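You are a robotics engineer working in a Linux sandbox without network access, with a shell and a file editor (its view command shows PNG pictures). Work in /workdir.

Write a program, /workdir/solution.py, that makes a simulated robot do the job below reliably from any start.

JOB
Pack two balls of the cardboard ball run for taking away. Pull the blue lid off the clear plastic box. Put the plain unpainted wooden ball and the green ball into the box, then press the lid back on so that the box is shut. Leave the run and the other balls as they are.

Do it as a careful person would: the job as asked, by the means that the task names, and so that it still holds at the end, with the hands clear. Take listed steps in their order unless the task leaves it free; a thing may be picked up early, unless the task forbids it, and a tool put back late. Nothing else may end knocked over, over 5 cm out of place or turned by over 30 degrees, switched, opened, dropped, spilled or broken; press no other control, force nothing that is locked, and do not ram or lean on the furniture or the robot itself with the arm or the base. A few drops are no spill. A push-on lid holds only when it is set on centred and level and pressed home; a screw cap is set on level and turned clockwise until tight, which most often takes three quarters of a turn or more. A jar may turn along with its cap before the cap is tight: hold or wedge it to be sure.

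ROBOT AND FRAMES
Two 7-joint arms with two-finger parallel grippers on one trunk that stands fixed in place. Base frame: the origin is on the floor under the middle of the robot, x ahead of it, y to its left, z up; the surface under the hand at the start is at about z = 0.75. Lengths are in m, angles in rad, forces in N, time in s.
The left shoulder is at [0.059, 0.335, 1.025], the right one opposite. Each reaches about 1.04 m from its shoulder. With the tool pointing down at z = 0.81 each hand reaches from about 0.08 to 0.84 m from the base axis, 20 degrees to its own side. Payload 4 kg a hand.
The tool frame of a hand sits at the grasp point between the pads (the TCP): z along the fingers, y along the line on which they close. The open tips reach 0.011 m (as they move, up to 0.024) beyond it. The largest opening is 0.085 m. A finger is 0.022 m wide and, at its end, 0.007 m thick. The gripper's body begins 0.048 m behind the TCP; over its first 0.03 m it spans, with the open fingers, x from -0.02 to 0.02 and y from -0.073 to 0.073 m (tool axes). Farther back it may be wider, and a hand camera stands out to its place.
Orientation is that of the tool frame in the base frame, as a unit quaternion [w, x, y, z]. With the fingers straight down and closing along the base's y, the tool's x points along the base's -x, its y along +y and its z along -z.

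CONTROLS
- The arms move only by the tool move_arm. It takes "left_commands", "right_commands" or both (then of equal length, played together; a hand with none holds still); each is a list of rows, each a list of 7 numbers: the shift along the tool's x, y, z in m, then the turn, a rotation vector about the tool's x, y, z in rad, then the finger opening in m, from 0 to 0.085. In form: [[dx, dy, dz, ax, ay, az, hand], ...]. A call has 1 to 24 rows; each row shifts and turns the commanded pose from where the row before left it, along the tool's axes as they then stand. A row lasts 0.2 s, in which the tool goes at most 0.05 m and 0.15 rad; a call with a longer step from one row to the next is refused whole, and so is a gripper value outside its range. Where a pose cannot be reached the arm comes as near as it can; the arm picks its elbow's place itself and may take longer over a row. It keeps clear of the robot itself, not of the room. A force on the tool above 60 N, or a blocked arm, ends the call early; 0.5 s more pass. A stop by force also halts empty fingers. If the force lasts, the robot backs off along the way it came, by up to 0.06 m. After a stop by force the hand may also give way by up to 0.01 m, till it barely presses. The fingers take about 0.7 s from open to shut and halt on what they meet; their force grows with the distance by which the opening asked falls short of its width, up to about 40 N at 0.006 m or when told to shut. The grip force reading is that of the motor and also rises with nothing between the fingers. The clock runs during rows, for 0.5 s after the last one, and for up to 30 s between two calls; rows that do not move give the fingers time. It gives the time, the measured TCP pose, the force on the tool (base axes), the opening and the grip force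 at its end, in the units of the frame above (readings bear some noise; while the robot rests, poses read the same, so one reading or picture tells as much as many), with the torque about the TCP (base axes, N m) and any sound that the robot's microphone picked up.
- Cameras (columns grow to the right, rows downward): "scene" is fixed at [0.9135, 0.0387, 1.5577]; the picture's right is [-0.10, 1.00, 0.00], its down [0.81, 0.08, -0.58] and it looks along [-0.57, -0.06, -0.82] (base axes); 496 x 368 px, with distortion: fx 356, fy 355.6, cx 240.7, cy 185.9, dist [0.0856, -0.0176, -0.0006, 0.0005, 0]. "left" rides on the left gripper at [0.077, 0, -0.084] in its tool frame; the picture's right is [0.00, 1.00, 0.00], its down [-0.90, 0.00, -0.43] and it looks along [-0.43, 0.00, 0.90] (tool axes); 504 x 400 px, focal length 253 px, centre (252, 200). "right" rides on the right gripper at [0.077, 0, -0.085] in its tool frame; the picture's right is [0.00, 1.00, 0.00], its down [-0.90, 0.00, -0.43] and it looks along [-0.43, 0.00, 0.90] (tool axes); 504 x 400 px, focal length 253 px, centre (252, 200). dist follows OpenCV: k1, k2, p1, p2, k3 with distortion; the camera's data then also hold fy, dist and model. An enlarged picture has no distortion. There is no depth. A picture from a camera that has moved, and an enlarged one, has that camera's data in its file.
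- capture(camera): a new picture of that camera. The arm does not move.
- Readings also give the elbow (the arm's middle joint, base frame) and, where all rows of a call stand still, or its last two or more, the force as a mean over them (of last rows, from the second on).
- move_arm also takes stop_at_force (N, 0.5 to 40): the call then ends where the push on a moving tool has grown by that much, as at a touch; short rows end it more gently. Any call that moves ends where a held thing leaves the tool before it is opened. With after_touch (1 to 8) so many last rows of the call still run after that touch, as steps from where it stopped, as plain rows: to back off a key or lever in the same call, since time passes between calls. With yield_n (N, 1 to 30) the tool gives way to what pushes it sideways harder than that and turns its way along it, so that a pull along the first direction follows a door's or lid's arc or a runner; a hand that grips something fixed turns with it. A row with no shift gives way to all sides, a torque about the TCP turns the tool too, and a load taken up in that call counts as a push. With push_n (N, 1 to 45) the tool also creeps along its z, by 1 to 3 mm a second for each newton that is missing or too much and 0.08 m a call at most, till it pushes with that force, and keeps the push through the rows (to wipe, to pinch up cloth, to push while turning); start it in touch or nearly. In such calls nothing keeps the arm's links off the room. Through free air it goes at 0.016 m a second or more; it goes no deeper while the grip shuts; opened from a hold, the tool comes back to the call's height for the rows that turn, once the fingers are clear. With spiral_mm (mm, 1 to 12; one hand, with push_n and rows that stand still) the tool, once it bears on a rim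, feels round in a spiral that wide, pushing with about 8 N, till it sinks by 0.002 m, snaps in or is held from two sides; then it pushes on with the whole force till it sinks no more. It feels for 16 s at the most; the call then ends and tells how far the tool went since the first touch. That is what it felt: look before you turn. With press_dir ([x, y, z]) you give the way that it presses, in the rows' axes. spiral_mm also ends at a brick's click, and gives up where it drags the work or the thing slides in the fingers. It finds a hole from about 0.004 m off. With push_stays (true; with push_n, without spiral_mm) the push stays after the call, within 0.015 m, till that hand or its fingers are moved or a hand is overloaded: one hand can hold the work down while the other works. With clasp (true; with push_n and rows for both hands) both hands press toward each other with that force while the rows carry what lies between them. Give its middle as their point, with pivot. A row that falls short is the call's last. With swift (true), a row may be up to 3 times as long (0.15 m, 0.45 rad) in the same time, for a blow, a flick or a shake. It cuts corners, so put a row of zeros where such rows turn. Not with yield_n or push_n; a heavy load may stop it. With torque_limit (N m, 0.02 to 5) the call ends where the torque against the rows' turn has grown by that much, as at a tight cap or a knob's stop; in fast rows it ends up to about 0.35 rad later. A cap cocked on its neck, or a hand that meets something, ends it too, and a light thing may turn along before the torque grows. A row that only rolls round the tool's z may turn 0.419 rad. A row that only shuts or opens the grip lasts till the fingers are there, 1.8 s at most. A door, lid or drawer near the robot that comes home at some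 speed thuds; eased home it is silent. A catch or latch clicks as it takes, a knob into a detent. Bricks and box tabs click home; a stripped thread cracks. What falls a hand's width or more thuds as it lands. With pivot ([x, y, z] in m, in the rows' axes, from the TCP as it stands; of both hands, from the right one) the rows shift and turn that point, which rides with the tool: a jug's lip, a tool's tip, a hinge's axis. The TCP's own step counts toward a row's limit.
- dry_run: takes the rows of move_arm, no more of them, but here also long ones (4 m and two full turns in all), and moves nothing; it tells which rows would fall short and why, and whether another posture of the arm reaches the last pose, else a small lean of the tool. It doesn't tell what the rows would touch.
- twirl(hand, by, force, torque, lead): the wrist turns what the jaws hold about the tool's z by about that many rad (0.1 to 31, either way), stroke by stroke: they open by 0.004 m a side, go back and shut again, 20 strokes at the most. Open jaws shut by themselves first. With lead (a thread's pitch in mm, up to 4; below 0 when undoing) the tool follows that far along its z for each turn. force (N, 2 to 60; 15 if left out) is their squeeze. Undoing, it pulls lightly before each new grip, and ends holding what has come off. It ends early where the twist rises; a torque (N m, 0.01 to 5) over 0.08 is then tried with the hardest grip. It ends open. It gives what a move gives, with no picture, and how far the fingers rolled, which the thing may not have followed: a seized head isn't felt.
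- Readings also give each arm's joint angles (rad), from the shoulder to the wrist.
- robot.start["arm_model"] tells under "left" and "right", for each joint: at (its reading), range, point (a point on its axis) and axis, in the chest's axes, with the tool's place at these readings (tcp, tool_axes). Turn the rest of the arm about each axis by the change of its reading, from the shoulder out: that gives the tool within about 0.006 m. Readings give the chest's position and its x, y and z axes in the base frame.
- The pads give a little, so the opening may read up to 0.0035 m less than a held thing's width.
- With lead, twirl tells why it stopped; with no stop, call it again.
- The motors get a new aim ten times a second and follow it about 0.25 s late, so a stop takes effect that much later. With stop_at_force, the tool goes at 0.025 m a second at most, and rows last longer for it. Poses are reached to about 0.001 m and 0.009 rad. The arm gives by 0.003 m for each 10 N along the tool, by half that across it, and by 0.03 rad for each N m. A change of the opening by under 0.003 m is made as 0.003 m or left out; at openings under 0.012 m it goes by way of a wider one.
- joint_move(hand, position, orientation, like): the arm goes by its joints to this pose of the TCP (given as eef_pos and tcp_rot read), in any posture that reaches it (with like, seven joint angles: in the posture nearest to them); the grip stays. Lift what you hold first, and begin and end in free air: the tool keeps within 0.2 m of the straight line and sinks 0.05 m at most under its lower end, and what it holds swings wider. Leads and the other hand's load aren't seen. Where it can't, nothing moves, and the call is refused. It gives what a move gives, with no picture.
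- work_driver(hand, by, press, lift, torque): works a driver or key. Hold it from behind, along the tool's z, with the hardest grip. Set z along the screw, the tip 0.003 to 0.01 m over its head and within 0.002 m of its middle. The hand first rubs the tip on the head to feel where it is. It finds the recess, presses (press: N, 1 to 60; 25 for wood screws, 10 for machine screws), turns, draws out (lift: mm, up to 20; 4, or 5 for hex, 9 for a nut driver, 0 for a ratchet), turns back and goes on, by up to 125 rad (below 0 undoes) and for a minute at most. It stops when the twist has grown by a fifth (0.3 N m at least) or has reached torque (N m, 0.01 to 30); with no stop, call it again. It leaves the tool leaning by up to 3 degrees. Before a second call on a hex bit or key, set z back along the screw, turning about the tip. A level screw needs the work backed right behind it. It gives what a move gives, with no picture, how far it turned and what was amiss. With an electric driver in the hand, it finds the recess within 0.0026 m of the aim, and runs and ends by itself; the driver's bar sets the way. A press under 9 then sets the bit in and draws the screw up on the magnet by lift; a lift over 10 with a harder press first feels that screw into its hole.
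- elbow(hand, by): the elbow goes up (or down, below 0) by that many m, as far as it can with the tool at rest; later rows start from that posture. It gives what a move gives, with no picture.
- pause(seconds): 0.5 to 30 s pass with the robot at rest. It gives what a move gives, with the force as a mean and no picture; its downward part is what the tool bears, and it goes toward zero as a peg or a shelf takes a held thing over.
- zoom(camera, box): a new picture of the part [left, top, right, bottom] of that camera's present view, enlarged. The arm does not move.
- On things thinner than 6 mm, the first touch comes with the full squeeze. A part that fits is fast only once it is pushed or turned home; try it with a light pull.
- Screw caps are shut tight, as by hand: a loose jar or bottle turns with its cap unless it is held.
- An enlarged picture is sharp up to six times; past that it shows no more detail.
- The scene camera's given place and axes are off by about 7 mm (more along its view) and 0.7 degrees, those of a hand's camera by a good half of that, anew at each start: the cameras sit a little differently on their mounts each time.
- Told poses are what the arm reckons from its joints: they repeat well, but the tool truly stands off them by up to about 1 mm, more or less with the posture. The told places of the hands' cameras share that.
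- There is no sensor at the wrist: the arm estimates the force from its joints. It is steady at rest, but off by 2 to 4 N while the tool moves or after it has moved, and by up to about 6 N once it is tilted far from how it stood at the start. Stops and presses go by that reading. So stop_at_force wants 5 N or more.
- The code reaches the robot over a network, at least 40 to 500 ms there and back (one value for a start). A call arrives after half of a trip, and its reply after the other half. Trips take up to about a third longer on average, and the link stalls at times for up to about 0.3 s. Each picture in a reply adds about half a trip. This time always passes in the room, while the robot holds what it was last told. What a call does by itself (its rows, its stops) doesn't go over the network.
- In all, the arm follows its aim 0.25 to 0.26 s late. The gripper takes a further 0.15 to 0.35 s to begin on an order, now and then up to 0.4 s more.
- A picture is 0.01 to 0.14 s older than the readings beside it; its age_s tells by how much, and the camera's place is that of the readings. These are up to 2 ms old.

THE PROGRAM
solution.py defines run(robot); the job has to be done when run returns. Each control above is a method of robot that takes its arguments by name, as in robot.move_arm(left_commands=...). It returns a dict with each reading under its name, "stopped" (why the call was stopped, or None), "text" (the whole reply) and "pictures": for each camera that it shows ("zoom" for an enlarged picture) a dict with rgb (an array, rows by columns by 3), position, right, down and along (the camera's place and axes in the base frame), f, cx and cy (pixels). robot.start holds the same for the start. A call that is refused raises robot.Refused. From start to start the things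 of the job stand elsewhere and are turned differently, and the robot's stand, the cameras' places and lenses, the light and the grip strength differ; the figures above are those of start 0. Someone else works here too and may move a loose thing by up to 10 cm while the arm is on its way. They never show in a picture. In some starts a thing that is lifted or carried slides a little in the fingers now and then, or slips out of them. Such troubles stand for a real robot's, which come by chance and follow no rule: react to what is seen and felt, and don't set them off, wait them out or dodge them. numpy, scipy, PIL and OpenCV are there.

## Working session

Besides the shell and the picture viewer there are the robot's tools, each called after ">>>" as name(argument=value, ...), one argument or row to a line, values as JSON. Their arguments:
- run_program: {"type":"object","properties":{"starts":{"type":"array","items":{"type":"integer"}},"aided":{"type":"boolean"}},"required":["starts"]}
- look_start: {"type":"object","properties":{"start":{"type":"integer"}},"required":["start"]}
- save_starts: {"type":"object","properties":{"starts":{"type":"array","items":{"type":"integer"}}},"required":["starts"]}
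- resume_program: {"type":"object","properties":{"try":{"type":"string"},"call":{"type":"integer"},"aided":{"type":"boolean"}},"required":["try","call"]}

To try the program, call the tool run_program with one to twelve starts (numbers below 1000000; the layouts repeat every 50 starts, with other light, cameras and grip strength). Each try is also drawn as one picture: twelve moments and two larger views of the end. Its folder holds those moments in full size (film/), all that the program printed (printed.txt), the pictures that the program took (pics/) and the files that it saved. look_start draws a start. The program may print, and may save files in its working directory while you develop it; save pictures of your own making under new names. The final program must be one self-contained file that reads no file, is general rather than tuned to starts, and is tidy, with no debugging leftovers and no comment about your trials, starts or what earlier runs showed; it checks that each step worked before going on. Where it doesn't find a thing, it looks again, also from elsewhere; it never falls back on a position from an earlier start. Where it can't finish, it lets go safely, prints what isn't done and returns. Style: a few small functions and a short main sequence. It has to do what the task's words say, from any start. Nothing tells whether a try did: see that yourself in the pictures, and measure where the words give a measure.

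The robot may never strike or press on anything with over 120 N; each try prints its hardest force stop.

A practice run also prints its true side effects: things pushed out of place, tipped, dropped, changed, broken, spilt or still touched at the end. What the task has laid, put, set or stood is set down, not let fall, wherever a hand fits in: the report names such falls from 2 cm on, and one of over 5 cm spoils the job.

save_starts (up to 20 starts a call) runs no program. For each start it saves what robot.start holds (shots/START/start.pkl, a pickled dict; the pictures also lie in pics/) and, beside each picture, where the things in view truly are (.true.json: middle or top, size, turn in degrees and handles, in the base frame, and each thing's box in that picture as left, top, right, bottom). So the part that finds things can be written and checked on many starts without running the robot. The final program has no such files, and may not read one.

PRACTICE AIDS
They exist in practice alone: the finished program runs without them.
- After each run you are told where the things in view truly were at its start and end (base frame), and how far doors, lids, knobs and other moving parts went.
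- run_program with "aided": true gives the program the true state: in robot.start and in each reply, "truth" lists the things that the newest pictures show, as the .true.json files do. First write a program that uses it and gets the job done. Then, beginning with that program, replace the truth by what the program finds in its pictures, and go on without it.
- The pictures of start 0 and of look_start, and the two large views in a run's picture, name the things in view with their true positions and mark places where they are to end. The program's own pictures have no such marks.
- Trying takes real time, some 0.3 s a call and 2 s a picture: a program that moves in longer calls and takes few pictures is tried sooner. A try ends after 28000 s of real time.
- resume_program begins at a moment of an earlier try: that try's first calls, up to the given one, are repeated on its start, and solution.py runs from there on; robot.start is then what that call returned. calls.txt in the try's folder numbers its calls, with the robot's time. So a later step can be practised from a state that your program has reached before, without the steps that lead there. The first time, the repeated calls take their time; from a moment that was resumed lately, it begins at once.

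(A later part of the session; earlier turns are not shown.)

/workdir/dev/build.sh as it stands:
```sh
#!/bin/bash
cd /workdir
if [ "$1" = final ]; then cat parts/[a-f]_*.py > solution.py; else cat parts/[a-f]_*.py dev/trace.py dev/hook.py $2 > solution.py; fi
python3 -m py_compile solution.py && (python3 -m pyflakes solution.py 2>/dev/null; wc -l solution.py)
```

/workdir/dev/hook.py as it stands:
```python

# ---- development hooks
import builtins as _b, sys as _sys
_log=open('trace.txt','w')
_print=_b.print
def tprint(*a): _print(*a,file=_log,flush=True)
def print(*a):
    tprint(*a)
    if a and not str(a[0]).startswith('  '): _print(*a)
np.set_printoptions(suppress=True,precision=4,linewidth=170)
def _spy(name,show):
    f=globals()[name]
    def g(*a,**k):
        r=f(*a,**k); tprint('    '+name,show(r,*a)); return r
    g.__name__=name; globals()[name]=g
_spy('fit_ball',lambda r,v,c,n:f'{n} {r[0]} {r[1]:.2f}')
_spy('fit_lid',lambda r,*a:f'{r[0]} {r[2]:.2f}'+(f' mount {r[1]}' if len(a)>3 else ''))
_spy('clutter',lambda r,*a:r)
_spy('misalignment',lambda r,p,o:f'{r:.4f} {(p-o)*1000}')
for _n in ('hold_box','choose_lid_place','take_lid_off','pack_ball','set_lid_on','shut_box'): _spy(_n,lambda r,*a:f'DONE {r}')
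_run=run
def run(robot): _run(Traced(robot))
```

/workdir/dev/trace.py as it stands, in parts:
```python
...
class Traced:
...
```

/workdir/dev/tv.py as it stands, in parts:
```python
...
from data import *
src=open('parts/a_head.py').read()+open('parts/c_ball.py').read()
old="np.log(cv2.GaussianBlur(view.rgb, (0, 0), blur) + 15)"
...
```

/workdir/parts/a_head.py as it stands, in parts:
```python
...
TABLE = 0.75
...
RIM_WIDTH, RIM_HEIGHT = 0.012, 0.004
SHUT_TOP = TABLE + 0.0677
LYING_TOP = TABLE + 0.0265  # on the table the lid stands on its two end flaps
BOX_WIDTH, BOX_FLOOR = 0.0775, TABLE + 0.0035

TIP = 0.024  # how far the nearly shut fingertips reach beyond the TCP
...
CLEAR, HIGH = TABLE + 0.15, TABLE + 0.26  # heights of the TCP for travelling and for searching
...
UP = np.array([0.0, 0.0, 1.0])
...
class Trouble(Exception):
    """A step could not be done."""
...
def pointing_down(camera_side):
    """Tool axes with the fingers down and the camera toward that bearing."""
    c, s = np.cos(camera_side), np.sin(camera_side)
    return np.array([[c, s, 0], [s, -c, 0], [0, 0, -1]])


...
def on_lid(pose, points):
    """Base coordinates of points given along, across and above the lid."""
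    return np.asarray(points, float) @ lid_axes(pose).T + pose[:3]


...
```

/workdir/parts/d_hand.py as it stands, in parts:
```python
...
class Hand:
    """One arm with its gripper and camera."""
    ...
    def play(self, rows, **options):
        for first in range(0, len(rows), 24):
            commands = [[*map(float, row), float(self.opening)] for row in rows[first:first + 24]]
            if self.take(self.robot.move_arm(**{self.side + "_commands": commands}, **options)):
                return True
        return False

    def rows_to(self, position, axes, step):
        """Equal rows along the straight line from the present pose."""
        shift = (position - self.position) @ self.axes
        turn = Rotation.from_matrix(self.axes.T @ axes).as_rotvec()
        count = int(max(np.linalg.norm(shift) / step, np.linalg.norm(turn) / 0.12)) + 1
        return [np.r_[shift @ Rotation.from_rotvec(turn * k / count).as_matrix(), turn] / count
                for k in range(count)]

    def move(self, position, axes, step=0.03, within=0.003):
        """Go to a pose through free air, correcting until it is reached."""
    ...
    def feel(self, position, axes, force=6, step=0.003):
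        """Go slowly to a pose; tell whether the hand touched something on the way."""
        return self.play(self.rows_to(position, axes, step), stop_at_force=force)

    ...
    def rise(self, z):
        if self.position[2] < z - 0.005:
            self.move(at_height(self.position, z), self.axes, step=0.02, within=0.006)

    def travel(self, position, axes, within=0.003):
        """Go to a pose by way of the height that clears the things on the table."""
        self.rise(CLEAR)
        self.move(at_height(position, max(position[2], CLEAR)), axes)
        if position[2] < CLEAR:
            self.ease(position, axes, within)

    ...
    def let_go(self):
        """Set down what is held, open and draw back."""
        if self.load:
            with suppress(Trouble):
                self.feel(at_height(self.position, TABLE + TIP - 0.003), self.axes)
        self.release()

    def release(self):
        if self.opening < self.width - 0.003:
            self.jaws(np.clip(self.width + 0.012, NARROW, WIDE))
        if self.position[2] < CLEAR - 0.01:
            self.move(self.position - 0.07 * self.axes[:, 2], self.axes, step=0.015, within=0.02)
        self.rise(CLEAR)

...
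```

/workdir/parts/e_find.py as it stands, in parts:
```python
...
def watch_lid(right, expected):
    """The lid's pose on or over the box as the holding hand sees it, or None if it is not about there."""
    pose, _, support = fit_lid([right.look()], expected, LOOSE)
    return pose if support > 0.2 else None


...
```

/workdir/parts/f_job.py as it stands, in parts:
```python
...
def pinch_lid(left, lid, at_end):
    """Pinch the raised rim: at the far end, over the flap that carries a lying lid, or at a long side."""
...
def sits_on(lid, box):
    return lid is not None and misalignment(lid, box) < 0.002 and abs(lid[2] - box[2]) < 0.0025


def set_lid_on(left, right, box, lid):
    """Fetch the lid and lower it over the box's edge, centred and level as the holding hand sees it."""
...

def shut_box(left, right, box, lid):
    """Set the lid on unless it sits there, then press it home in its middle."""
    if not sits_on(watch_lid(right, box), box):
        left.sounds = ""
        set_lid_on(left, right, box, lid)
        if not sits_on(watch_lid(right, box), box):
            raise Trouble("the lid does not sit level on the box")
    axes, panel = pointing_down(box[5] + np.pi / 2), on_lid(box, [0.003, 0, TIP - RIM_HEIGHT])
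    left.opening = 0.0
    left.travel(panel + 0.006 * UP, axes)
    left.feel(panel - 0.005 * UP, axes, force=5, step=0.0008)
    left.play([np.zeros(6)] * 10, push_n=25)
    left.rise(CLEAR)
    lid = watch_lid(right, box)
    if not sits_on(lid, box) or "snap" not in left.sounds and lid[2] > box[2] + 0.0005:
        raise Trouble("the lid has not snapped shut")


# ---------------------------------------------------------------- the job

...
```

```bash
cd /workdir; grep -E "hold_box DONE|mount" runs/023_start1/trace.txt; sed -n '/#28 /,/#38 /p' runs/023_start1/trace.txt | cut -c1-200; cat > dev/e13.py <<'E'

def run(robot):
    robot=Traced(robot)
    left=Hand(robot,'left'); left.opening=0
    box=np.array([0.4998,-0.0486,0.8176,0.0,0.0,1.566])
    def lidz():
        r=robot.capture(camera='right')
        t=[t for t in r['truth'] if t['name']=='lid'][0]
        return t['centre'],t['tilt']
    axes, panel = pointing_down(box[5] + np.pi / 2), on_lid(box, [0.003, 0, TIP - RIM_HEIGHT])
    for k in range(20):
        v=k%5
        left.sounds=''
        left.opening=0
        left.travel(panel+0.006*UP,axes)
        if v==0: left.feel(panel-0.005*UP,axes,force=5,step=0.0008)
        if v==1: left.play(left.rows_to(panel-0.005*UP,axes,0.0005))
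        if v==2: pass
        if v==3: left.feel(panel-0.005*UP,axes,force=5,step=0.0003)
        if v==4: left.feel(panel-0.005*UP,axes,force=5,step=0.003)
        s1=left.sounds
        left.play([np.zeros(6)]*10,push_n=25)
        s2=left.sounds
        left.rise(CLEAR)
        z=lidz()
        left.sounds=''
        try:
            pinch_lid(left,box,False)
            p,R=left.position,left.axes
            left.move(p+0.012*UP,R,step=0.004)
            z2=lidz()
            left.feel(p+0.001*UP,R,step=0.002)
            left.release()
        except Trouble as e:
            _print(e); left.let_go()
        _print('V',v,repr(s1),repr(s2),z,'| redo',left.sounds,z2,lidz())
E
dev/build.sh dev dev/e13.py
```

```text
    fit_lid [ 0.5    -0.0494  0.8177  0.      0.      1.5655] 0.73 mount [ 0.0015  0.0034 -0.0056  0.0079  0.0017 -0.0001]
    hold_box DONE [ 0.4997 -0.0486  0.8175  0.0029  0.0025  1.5662]
    fit_lid [ 0.4995 -0.0514  0.8177 -0.      0.      1.5683] 0.75 mount [-0.0023 -0.0003 -0.0002 -0.0011  0.0007  0.0001]
  #28 PIC left left
    fit_lid [ 0.4992 -0.0496  0.8172 -0.0251  0.0429  1.5553] 0.74
    fit_lid [ 0.4992 -0.0496  0.8172 -0.0253  0.0428  1.5553] 0.74
    fit_lid [ 0.4997 -0.051   0.8177 -0.      0.      1.5674] 0.76
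    misalignment 0.0025 [-0.0447 -2.4645  0.1169 -2.9358 -2.4972  1.2377]
  #29 t=50.0 l [0.4572, -0.0488, 0.9002] F=[1, 0, 1] w=0.0277   
  #30 t=52.9 l [0.4575, -0.0473, 0.8489] F=[0, 0, 3] w=0.0277 {'stop_at_force': 10}  
  #31 t=53.7 l [0.4567, -0.0482, 0.8506] F=[1, 0, 1] w=0.0277   
  #32 t=56.0 l [0.4567, -0.0482, 0.8379] F=[-1, 0, 2] w=0.0277 {'stop_at_force': 6} row 6 (left hand): the force on the tool changed by as much as was asked; the c 
  #33 t=57.3 l [0.4565, -0.0482, 0.8385] F=[0, 1, 4] w=0.0121   
  #34 t=59.5 l [0.4565, -0.0481, 0.8655] F=[0, -1, 0] w=0.0121   ['heard: pop']
  #36 PIC right right
    fit_lid [ 0.4995 -0.0483  0.8439  0.0048  0.0018  1.5674] 0.43
  #37 t=63.1 l [0.457, -0.0172, 0.8742] F=[1, -1, 0] w=0.0121 {'stop_at_force': 10}  
  #38 t=65.1 l [0.3317, -0.0078, 0.8738] F=[1, -1, 0] w=0.0121   
813 solution.py
```

>>> resume_program(
  try="023_start1",
  call=125,
  aided=true,
)

```text
start 1: the program ran to its end; ended at 837 s after 358 calls; force stops 0; side effects: stock box is still touched; picture: runs/025_start1/film.png
truly, at the start (base frame, m): stock box middle [0.5, -0.05, 0.78], turned -90.0 degrees; wooden ball middle [0.774, 0.058, 0.778], turned -90.0 degrees; green ball middle [0.519, 0.133, 0.759], turned 59.0 degrees; lid middle [0.5, -0.05, 0.809], turned -90.0 degrees; space key middle [0.675, 0.355, 0.854], slid to -0.0 (shut 0.0, open 0.002); left arrow key middle [0.711, 0.303, 0.854], slid to -0.0 (shut 0.0, open 0.002); up arrow key middle [0.723, 0.286, 0.854], slid to -0.0 (shut 0.0, open 0.002); fn key middle [0.627, 0.423, 0.854], slid to -0.0 (shut 0.0, open 0.002); down arrow key middle [0.734, 0.269, 0.854], slid to -0.0 (shut 0.0, open 0.002); ctrl key middle [0.615, 0.44, 0.854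], slid to -0.0 (shut 0.0, open 0.002); right arrow key middle [0.746, 0.252, 0.854], slid to -0.0 (shut 0.0, open 0.002); carrying handle middle [0.677, 0.292, 0.793], turned to 0.0 degrees (shut 0.0, open 90.0); N key middle [0.702, 0.356, 0.854], slid to -0.0 (shut 0.0, open 0.002); M key middle [0.711, 0.342, 0.854], slid to -0.0 (shut 0.0, open 0.002); comma key middle [0.721, 0.328, 0.854], slid to -0.0 (shut 0.0, open 0.002); full stop key middle [0.73, 0.315, 0.854], slid to -0.0 (shut 0.0, open 0.002)
truly, at the end (base frame, m): stock box middle [0.5, -0.05, 0.78], turned -90.0 degrees; lid middle [0.501, -0.049, 0.811], turned -90.0 degrees; craft stick middle [0.545, -0.45, 0.751], turned -78.0 degrees; cardboard ball run middle [0.858, -0.17, 0.855], turned -90.0 degrees; right arrow key middle [0.746, 0.252, 0.854], slid to -0.0 (shut 0.0, open 0.002); carrying handle middle [0.677, 0.292, 0.793], turned to 0.0 degrees (shut 0.0, open 90.0); down arrow key middle [0.734, 0.269, 0.854], slid to -0.0 (shut 0.0, open 0.002); up arrow key middle [0.723, 0.286, 0.854], slid to -0.0 (shut 0.0, open 0.002); left arrow key middle [0.711, 0.303, 0.854], slid to -0.0 (shut 0.0, open 0.002); right shift key middle [0.758, 0.275, 0.854], slid to -0.0 (shut 0.0, open 0.002); slash key middle [0.74, 0.301, 0.854], slid to -0.0 (shut 0.0, open 0.002)
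truly, parts that move: space key slides from 0 (shut) to 2 (open) mm: -0 at the start, -0 to -0 on the way, -0 at the end; left arrow key slides from 0 (shut) to 2 (open) mm: -0 at the start, -0 to -0 on the way, -0 at the end; up arrow key slides from 0 (shut) to 2 (open) mm: -0 at the start, -0 to -0 on the way, -0 at the end; fn key slides from 0 (shut) to 2 (open) mm: -0 at the start, -0 to -0 on the way, -0 at the end; down arrow key slides from 0 (shut) to 2 (open) mm: -0 at the start, -0 to -0 on the way, -0 at the end; ctrl key slides from 0 (shut) to 2 (open) mm: -0 at the start, -0 to -0 on the way, -0 at the end; right arrow key slides from 0 (shut) to 2 (open) mm: -0 at the start, -0 to -0 on the way, -0 at the end; carrying handle turns from 0 (shut) to 90 (open) degrees: 0 at the start, 0 to 0 on the way, 0 at the end
V 0 '' 'heard: snap' ([0.5, -0.049, 0.809], 0) | redo heard: pop ([0.5, -0.05, 0.821], 0) ([0.5, -0.05, 0.811], 0)
V 1 '' 'heard: snap' ([0.5, -0.049, 0.809], 0) | redo heard: popheard: snap ([0.5, -0.05, 0.821], 0) ([0.5, -0.049, 0.811], 0)
V 2 '' '' ([0.5, -0.049, 0.811], 0) | redo heard: pop ([0.5, -0.05, 0.822], 0) ([0.502, -0.051, 0.817], 7)
V 3 '' '' ([0.501, -0.051, 0.815], 4) | redo  ([0.5, -0.051, 0.825], 4) ([0.5, -0.05, 0.811], 0)
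V 4 '' 'heard: snap' ([0.5, -0.05, 0.809], 0) | redo heard: pop ([0.5, -0.049, 0.821], 0) ([0.501, -0.05, 0.811], 0)
V 0 '' 'heard: snap' ([0.5, -0.05, 0.809], 0) | redo heard: pop ([0.5, -0.049, 0.821], 0) ([0.501, -0.05, 0.811], 0)
V 1 '' 'heard: snap' ([0.5, -0.05, 0.809], 0) | redo heard: pop ([0.5, -0.05, 0.821], 0) ([0.5, -0.049, 0.811], 0)
V 2 '' 'heard: snap' ([0.5, -0.05, 0.809], 0) | redo heard: pop ([0.501, -0.051, 0.822], 0) ([0.5, -0.05, 0.811], 0)
V 3 '' 'heard: snap' ([0.5, -0.05, 0.809], 0) | redo heard: popheard: snap ([0.5, -0.05, 0.821], 1) ([0.501, -0.05, 0.811], 0)
V 4 '' '' ([0.501, -0.05, 0.811], 0) | redo heard: pop ([0.501, -0.049, 0.822], 0) ([0.5, -0.05, 0.811], 0)
V 0 '' 'heard: snap' ([0.5, -0.05, 0.809], 0) | redo heard: pop ([0.5, -0.05, 0.821], 0) ([0.5, -0.05, 0.811], 0)
V 1 '' 'heard: snap' ([0.5, -0.05, 0.809], 0) | redo heard: popheard: snap ([0.5, -0.05, 0.821], 0) ([0.501, -0.049, 0.811], 0)
V 2 '' '' ([0.501, -0.049, 0.811], 0) | redo heard: pop ([0.5, -0.049, 0.821], 0) ([0.501, -0.05, 0.811], 0)
V 3 '' 'heard: snap' ([0.5, -0.05, 0.809], 0) | redo heard: popheard: snap ([0.5, -0.05, 0.822], 0) ([0.501, -0.05, 0.811], 0)
V 4 '' '' ([0.501, -0.05, 0.811], 0) | redo heard: pop ([0.5, -0.05, 0.822], 0) ([0.501, -0.05, 0.811], 0)
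V 0 '' 'heard: snap' ([0.5, -0.05, 0.809], 0) | redo heard: pop ([0.5, -0.049, 0.82], 0) ([0.501, -0.05, 0.811], 0)
V 1 '' 'heard: snap' ([0.5, -0.05, 0.809], 0) | redo heard: popheard: snap ([0.501, -0.049, 0.822], 0) ([0.501, -0.05, 0.811], 0)
V 2 '' '' ([0.501, -0.049, 0.811], 0) | redo heard: pop ([0.499, -0.049, 0.821], 0) ([0.5, -0.05, 0.811], 0)
V 3 '' 'heard: snap' ([0.5, -0.05, 0.809], 0) | redo heard: popheard: snap ([0.5, -0.05, 0.821], 0) ([0.501, -0.05, 0.811], 0)
V 4 '' '' ([0.501, -0.05, 0.811], 0) | redo heard: pop ([0.5, -0.05, 0.822], 0) ([0.501, -0.049, 0.811], 0)
```

```bash
cd /workdir; grep -n -B9 -A14 "lost what" runs/023_start0/trace.txt | cut -c1-170
```

```text
40-  #29 t=43.3 l [0.4076, -0.0961, 0.8988] F=[0, 1, 0] w=0.0280   
41-  #30 t=45.8 l [0.4077, -0.0959, 0.8491] F=[2, 0, 0] w=0.0275 {'stop_at_force': 10}  
42-  #31 t=47.4 l [0.4076, -0.0962, 0.8375] F=[0, 1, 5] w=0.0275 {'stop_at_force': 6}  
43-  #32 t=48.7 l [0.4086, -0.0961, 0.8381] F=[0, 2, 5] w=0.0120   
44-  #33 t=50.9 l [0.4082, -0.0962, 0.8635] F=[-1, 1, 0] w=0.0120   ['heard: pop']
45-  #35 PIC right right
46-    fit_lid [ 0.4506 -0.1001  0.8436 -0.0025 -0.0014  1.566 ] 0.42
47-  #36 t=54.0 l [0.4085, -0.0664, 0.8733] F=[-1, -2, 0] w=0.0120 {'stop_at_force': 10}  
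48-  #37 t=56.3 l [0.2836, -0.0561, 0.8724] F=[-1, 1, 0] w=0.0000  row 7 (left hand): the held thing left the tool; the commanded pose is now the  
49:take_lid_off: the left hand lost what it held
50-  #38 t=57.8 l [0.2838, -0.0559, 0.942] F=[0, 0, -1] w=0.0000   
51-  #39 t=61.0 l [0.4761, -0.0798, 0.948] F=[-1, 1, 0] w=0.0000   
52-  #41 PIC left left
53-  #42 t=63.9 l [0.6209, 0.0005, 1.0102] F=[0, 0, -1] w=0.0000   
54-  #44 PIC left left
55-  #45 t=66.8 l [0.481, -0.0687, 1.0108] F=[0, 1, 0] w=0.0000   
56-  #47 PIC left left
57-    fit_lid [ 0.3509 -0.0586  0.7775 -0.007  -0.0013  1.6548] 0.49
58-    fit_lid [ 0.351  -0.0586  0.7775 -0.      0.      1.6549] 0.49
59-  #48 t=69.9 l [0.3746, -0.0367, 0.9081] F=[0, 0, 0] w=0.0000   
60-  #50 PIC left left
61-    fit_lid [ 0.3516 -0.0591  0.7766  0.0126 -0.0018  1.6574] 0.94
62-    fit_lid [ 0.3516 -0.0591  0.7766  0.0126 -0.0018  1.6574] 0.94
63-    fit_lid [ 0.3514 -0.059   0.7764  0.     -0.      1.6571] 0.95
--
116-  #101 PIC left left
117-    fit_lid [ 0.3513 -0.0587  0.7768  0.0105 -0.0033  1.6578] 0.95
118-    fit_lid [ 0.3513 -0.0587  0.7768  0.0106 -0.0033  1.6578] 0.95
119-    fit_lid [ 0.3511 -0.0586  0.7767  0.     -0.      1.6573] 0.95
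120-  #102 t=137.5 l [0.3439, 0.0196, 0.9001] F=[0, 1, -2] w=0.0285   
121-  #103 t=141.8 l [0.3438, 0.0199, 0.8086] F=[-2, 0, 1] w=0.0285 {'stop_at_force': 10}  
122-  #104 t=143.4 l [0.3442, 0.0191, 0.796] F=[-1, 2, 6] w=0.0285 {'stop_at_force': 6}  
123-  #105 t=144.8 l [0.3446, 0.0191, 0.7972] F=[-1, 1, 8] w=0.0120   
124-  #106 t=146.3 l [0.3442, 0.0202, 0.8212] F=[0, 0, -1] w=0.0000 {'stop_at_force': 10} row 6 (left hand): the held thing left the tool; the commanded pose is now the  
125:shut_box: the left hand lost what it held
126-  #107 t=147.9 l [0.344, 0.0198, 0.8912] F=[0, 0, 0] w=0.0000   
127-  #108 t=148.7 l [0.3438, 0.02, 0.9] F=[0, 0, -1] w=0.0000   
128-  #110 PIC right right
129-    fit_lid [ 0.4512 -0.0994  0.8183  0.0034  0.0011  1.5785] 0.01
130-  #111 t=151.0 l [0.3749, -0.0367, 0.9059] F=[0, 1, -2] w=0.0000   
131-  #113 PIC left left
132-    fit_lid [ 0.3506 -0.0606  0.7767  0.0085 -0.0006  1.6478] 0.98
133-    fit_lid [ 0.3506 -0.0606  0.7767  0.0085 -0.0006  1.6478] 0.98
134-    fit_lid [ 0.3504 -0.0606  0.7766 -0.      0.      1.6476] 0.98
135-  #114 t=153.5 l [0.3444, 0.0177, 0.8997] F=[0, 1, -1] w=0.0280   
136-  #115 t=157.9 l [0.3445, 0.0168, 0.8092] F=[1, 1, 1] w=0.0280 {'stop_at_force': 10}  
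137-  #116 t=158.6 l [0.3444, 0.0182, 0.8079] F=[0, 0, 0] w=0.0280   
138-  #117 t=160.6 l [0.3449, 0.0176, 0.7964] F=[0, 0, 1] w=0.0280 {'stop_at_force': 6} row 5 (left hand): the force on the tool changed by as much as was asked; the c 
139-  #118 t=162.0 l [0.3453, 0.0182, 0.7972] F=[0, 0, 2] w=0.0120   
```

```bash
cd /workdir; python3 - <<'E'
p='parts/f_job.py'
s=open(p).read()
a=s.index("def shut_box(")
b=s.index("# ---------------------------------------------------------------- the job")
s=s[:a]+'''def unlatch_lid(left, box):
    """Free a lid that has caught before it was home, and leave it resting on the box."""
    pinch_lid(left, box, at_end=False)
    seat, axes = left.position, left.axes
    left.move(seat + 0.01 * UP, axes, step=0.004)
    left.sounds = ""
    left.feel(seat + 0.003 * UP, axes, step=0.001)
    left.release()


def shut_box(left, right, box, lid):
    """Set the lid on unless it sits there, then press it home in its middle."""
    if "snap" in left.sounds:
        unlatch_lid(left, box)
    if not sits_on(watch_lid(right, box), box):
        set_lid_on(left, right, box, lid)
    before = watch_lid(right, box)
    if not sits_on(before, box):
        raise Trouble("the lid does not sit level on the box")
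    axes, panel = pointing_down(box[5] + np.pi / 2), on_lid(box, [0.003, 0, TIP - RIM_HEIGHT])
    left.opening = 0.0
    left.travel(panel + 0.006 * UP, axes)
    left.feel(panel - 0.005 * UP, axes, force=5, step=0.0005)
    left.play([np.zeros(6)] * 10, push_n=25)
    left.rise(CLEAR)
    after = watch_lid(right, box)
    home = max(box[2], before[2] - LID_TRAVEL if "snap" in left.sounds else 0)
    if not sits_on(after, box) or after[2] > home + LID_TRAVEL / 2:
        raise Trouble("the lid has not gone home")


'''+s[b:]
open(p,'w').write(s)
p='parts/a_head.py'
s=open(p).read()
s=s.replace("""SHUT_TOP = TABLE + 0.0677
""","""SHUT_TOP = TABLE + 0.0677
LID_TRAVEL = 0.0012  # from resting on the box to snapped home
""")
open(p,'w').write(s)
E
dev/build.sh dev
```

```text
791 solution.py
```

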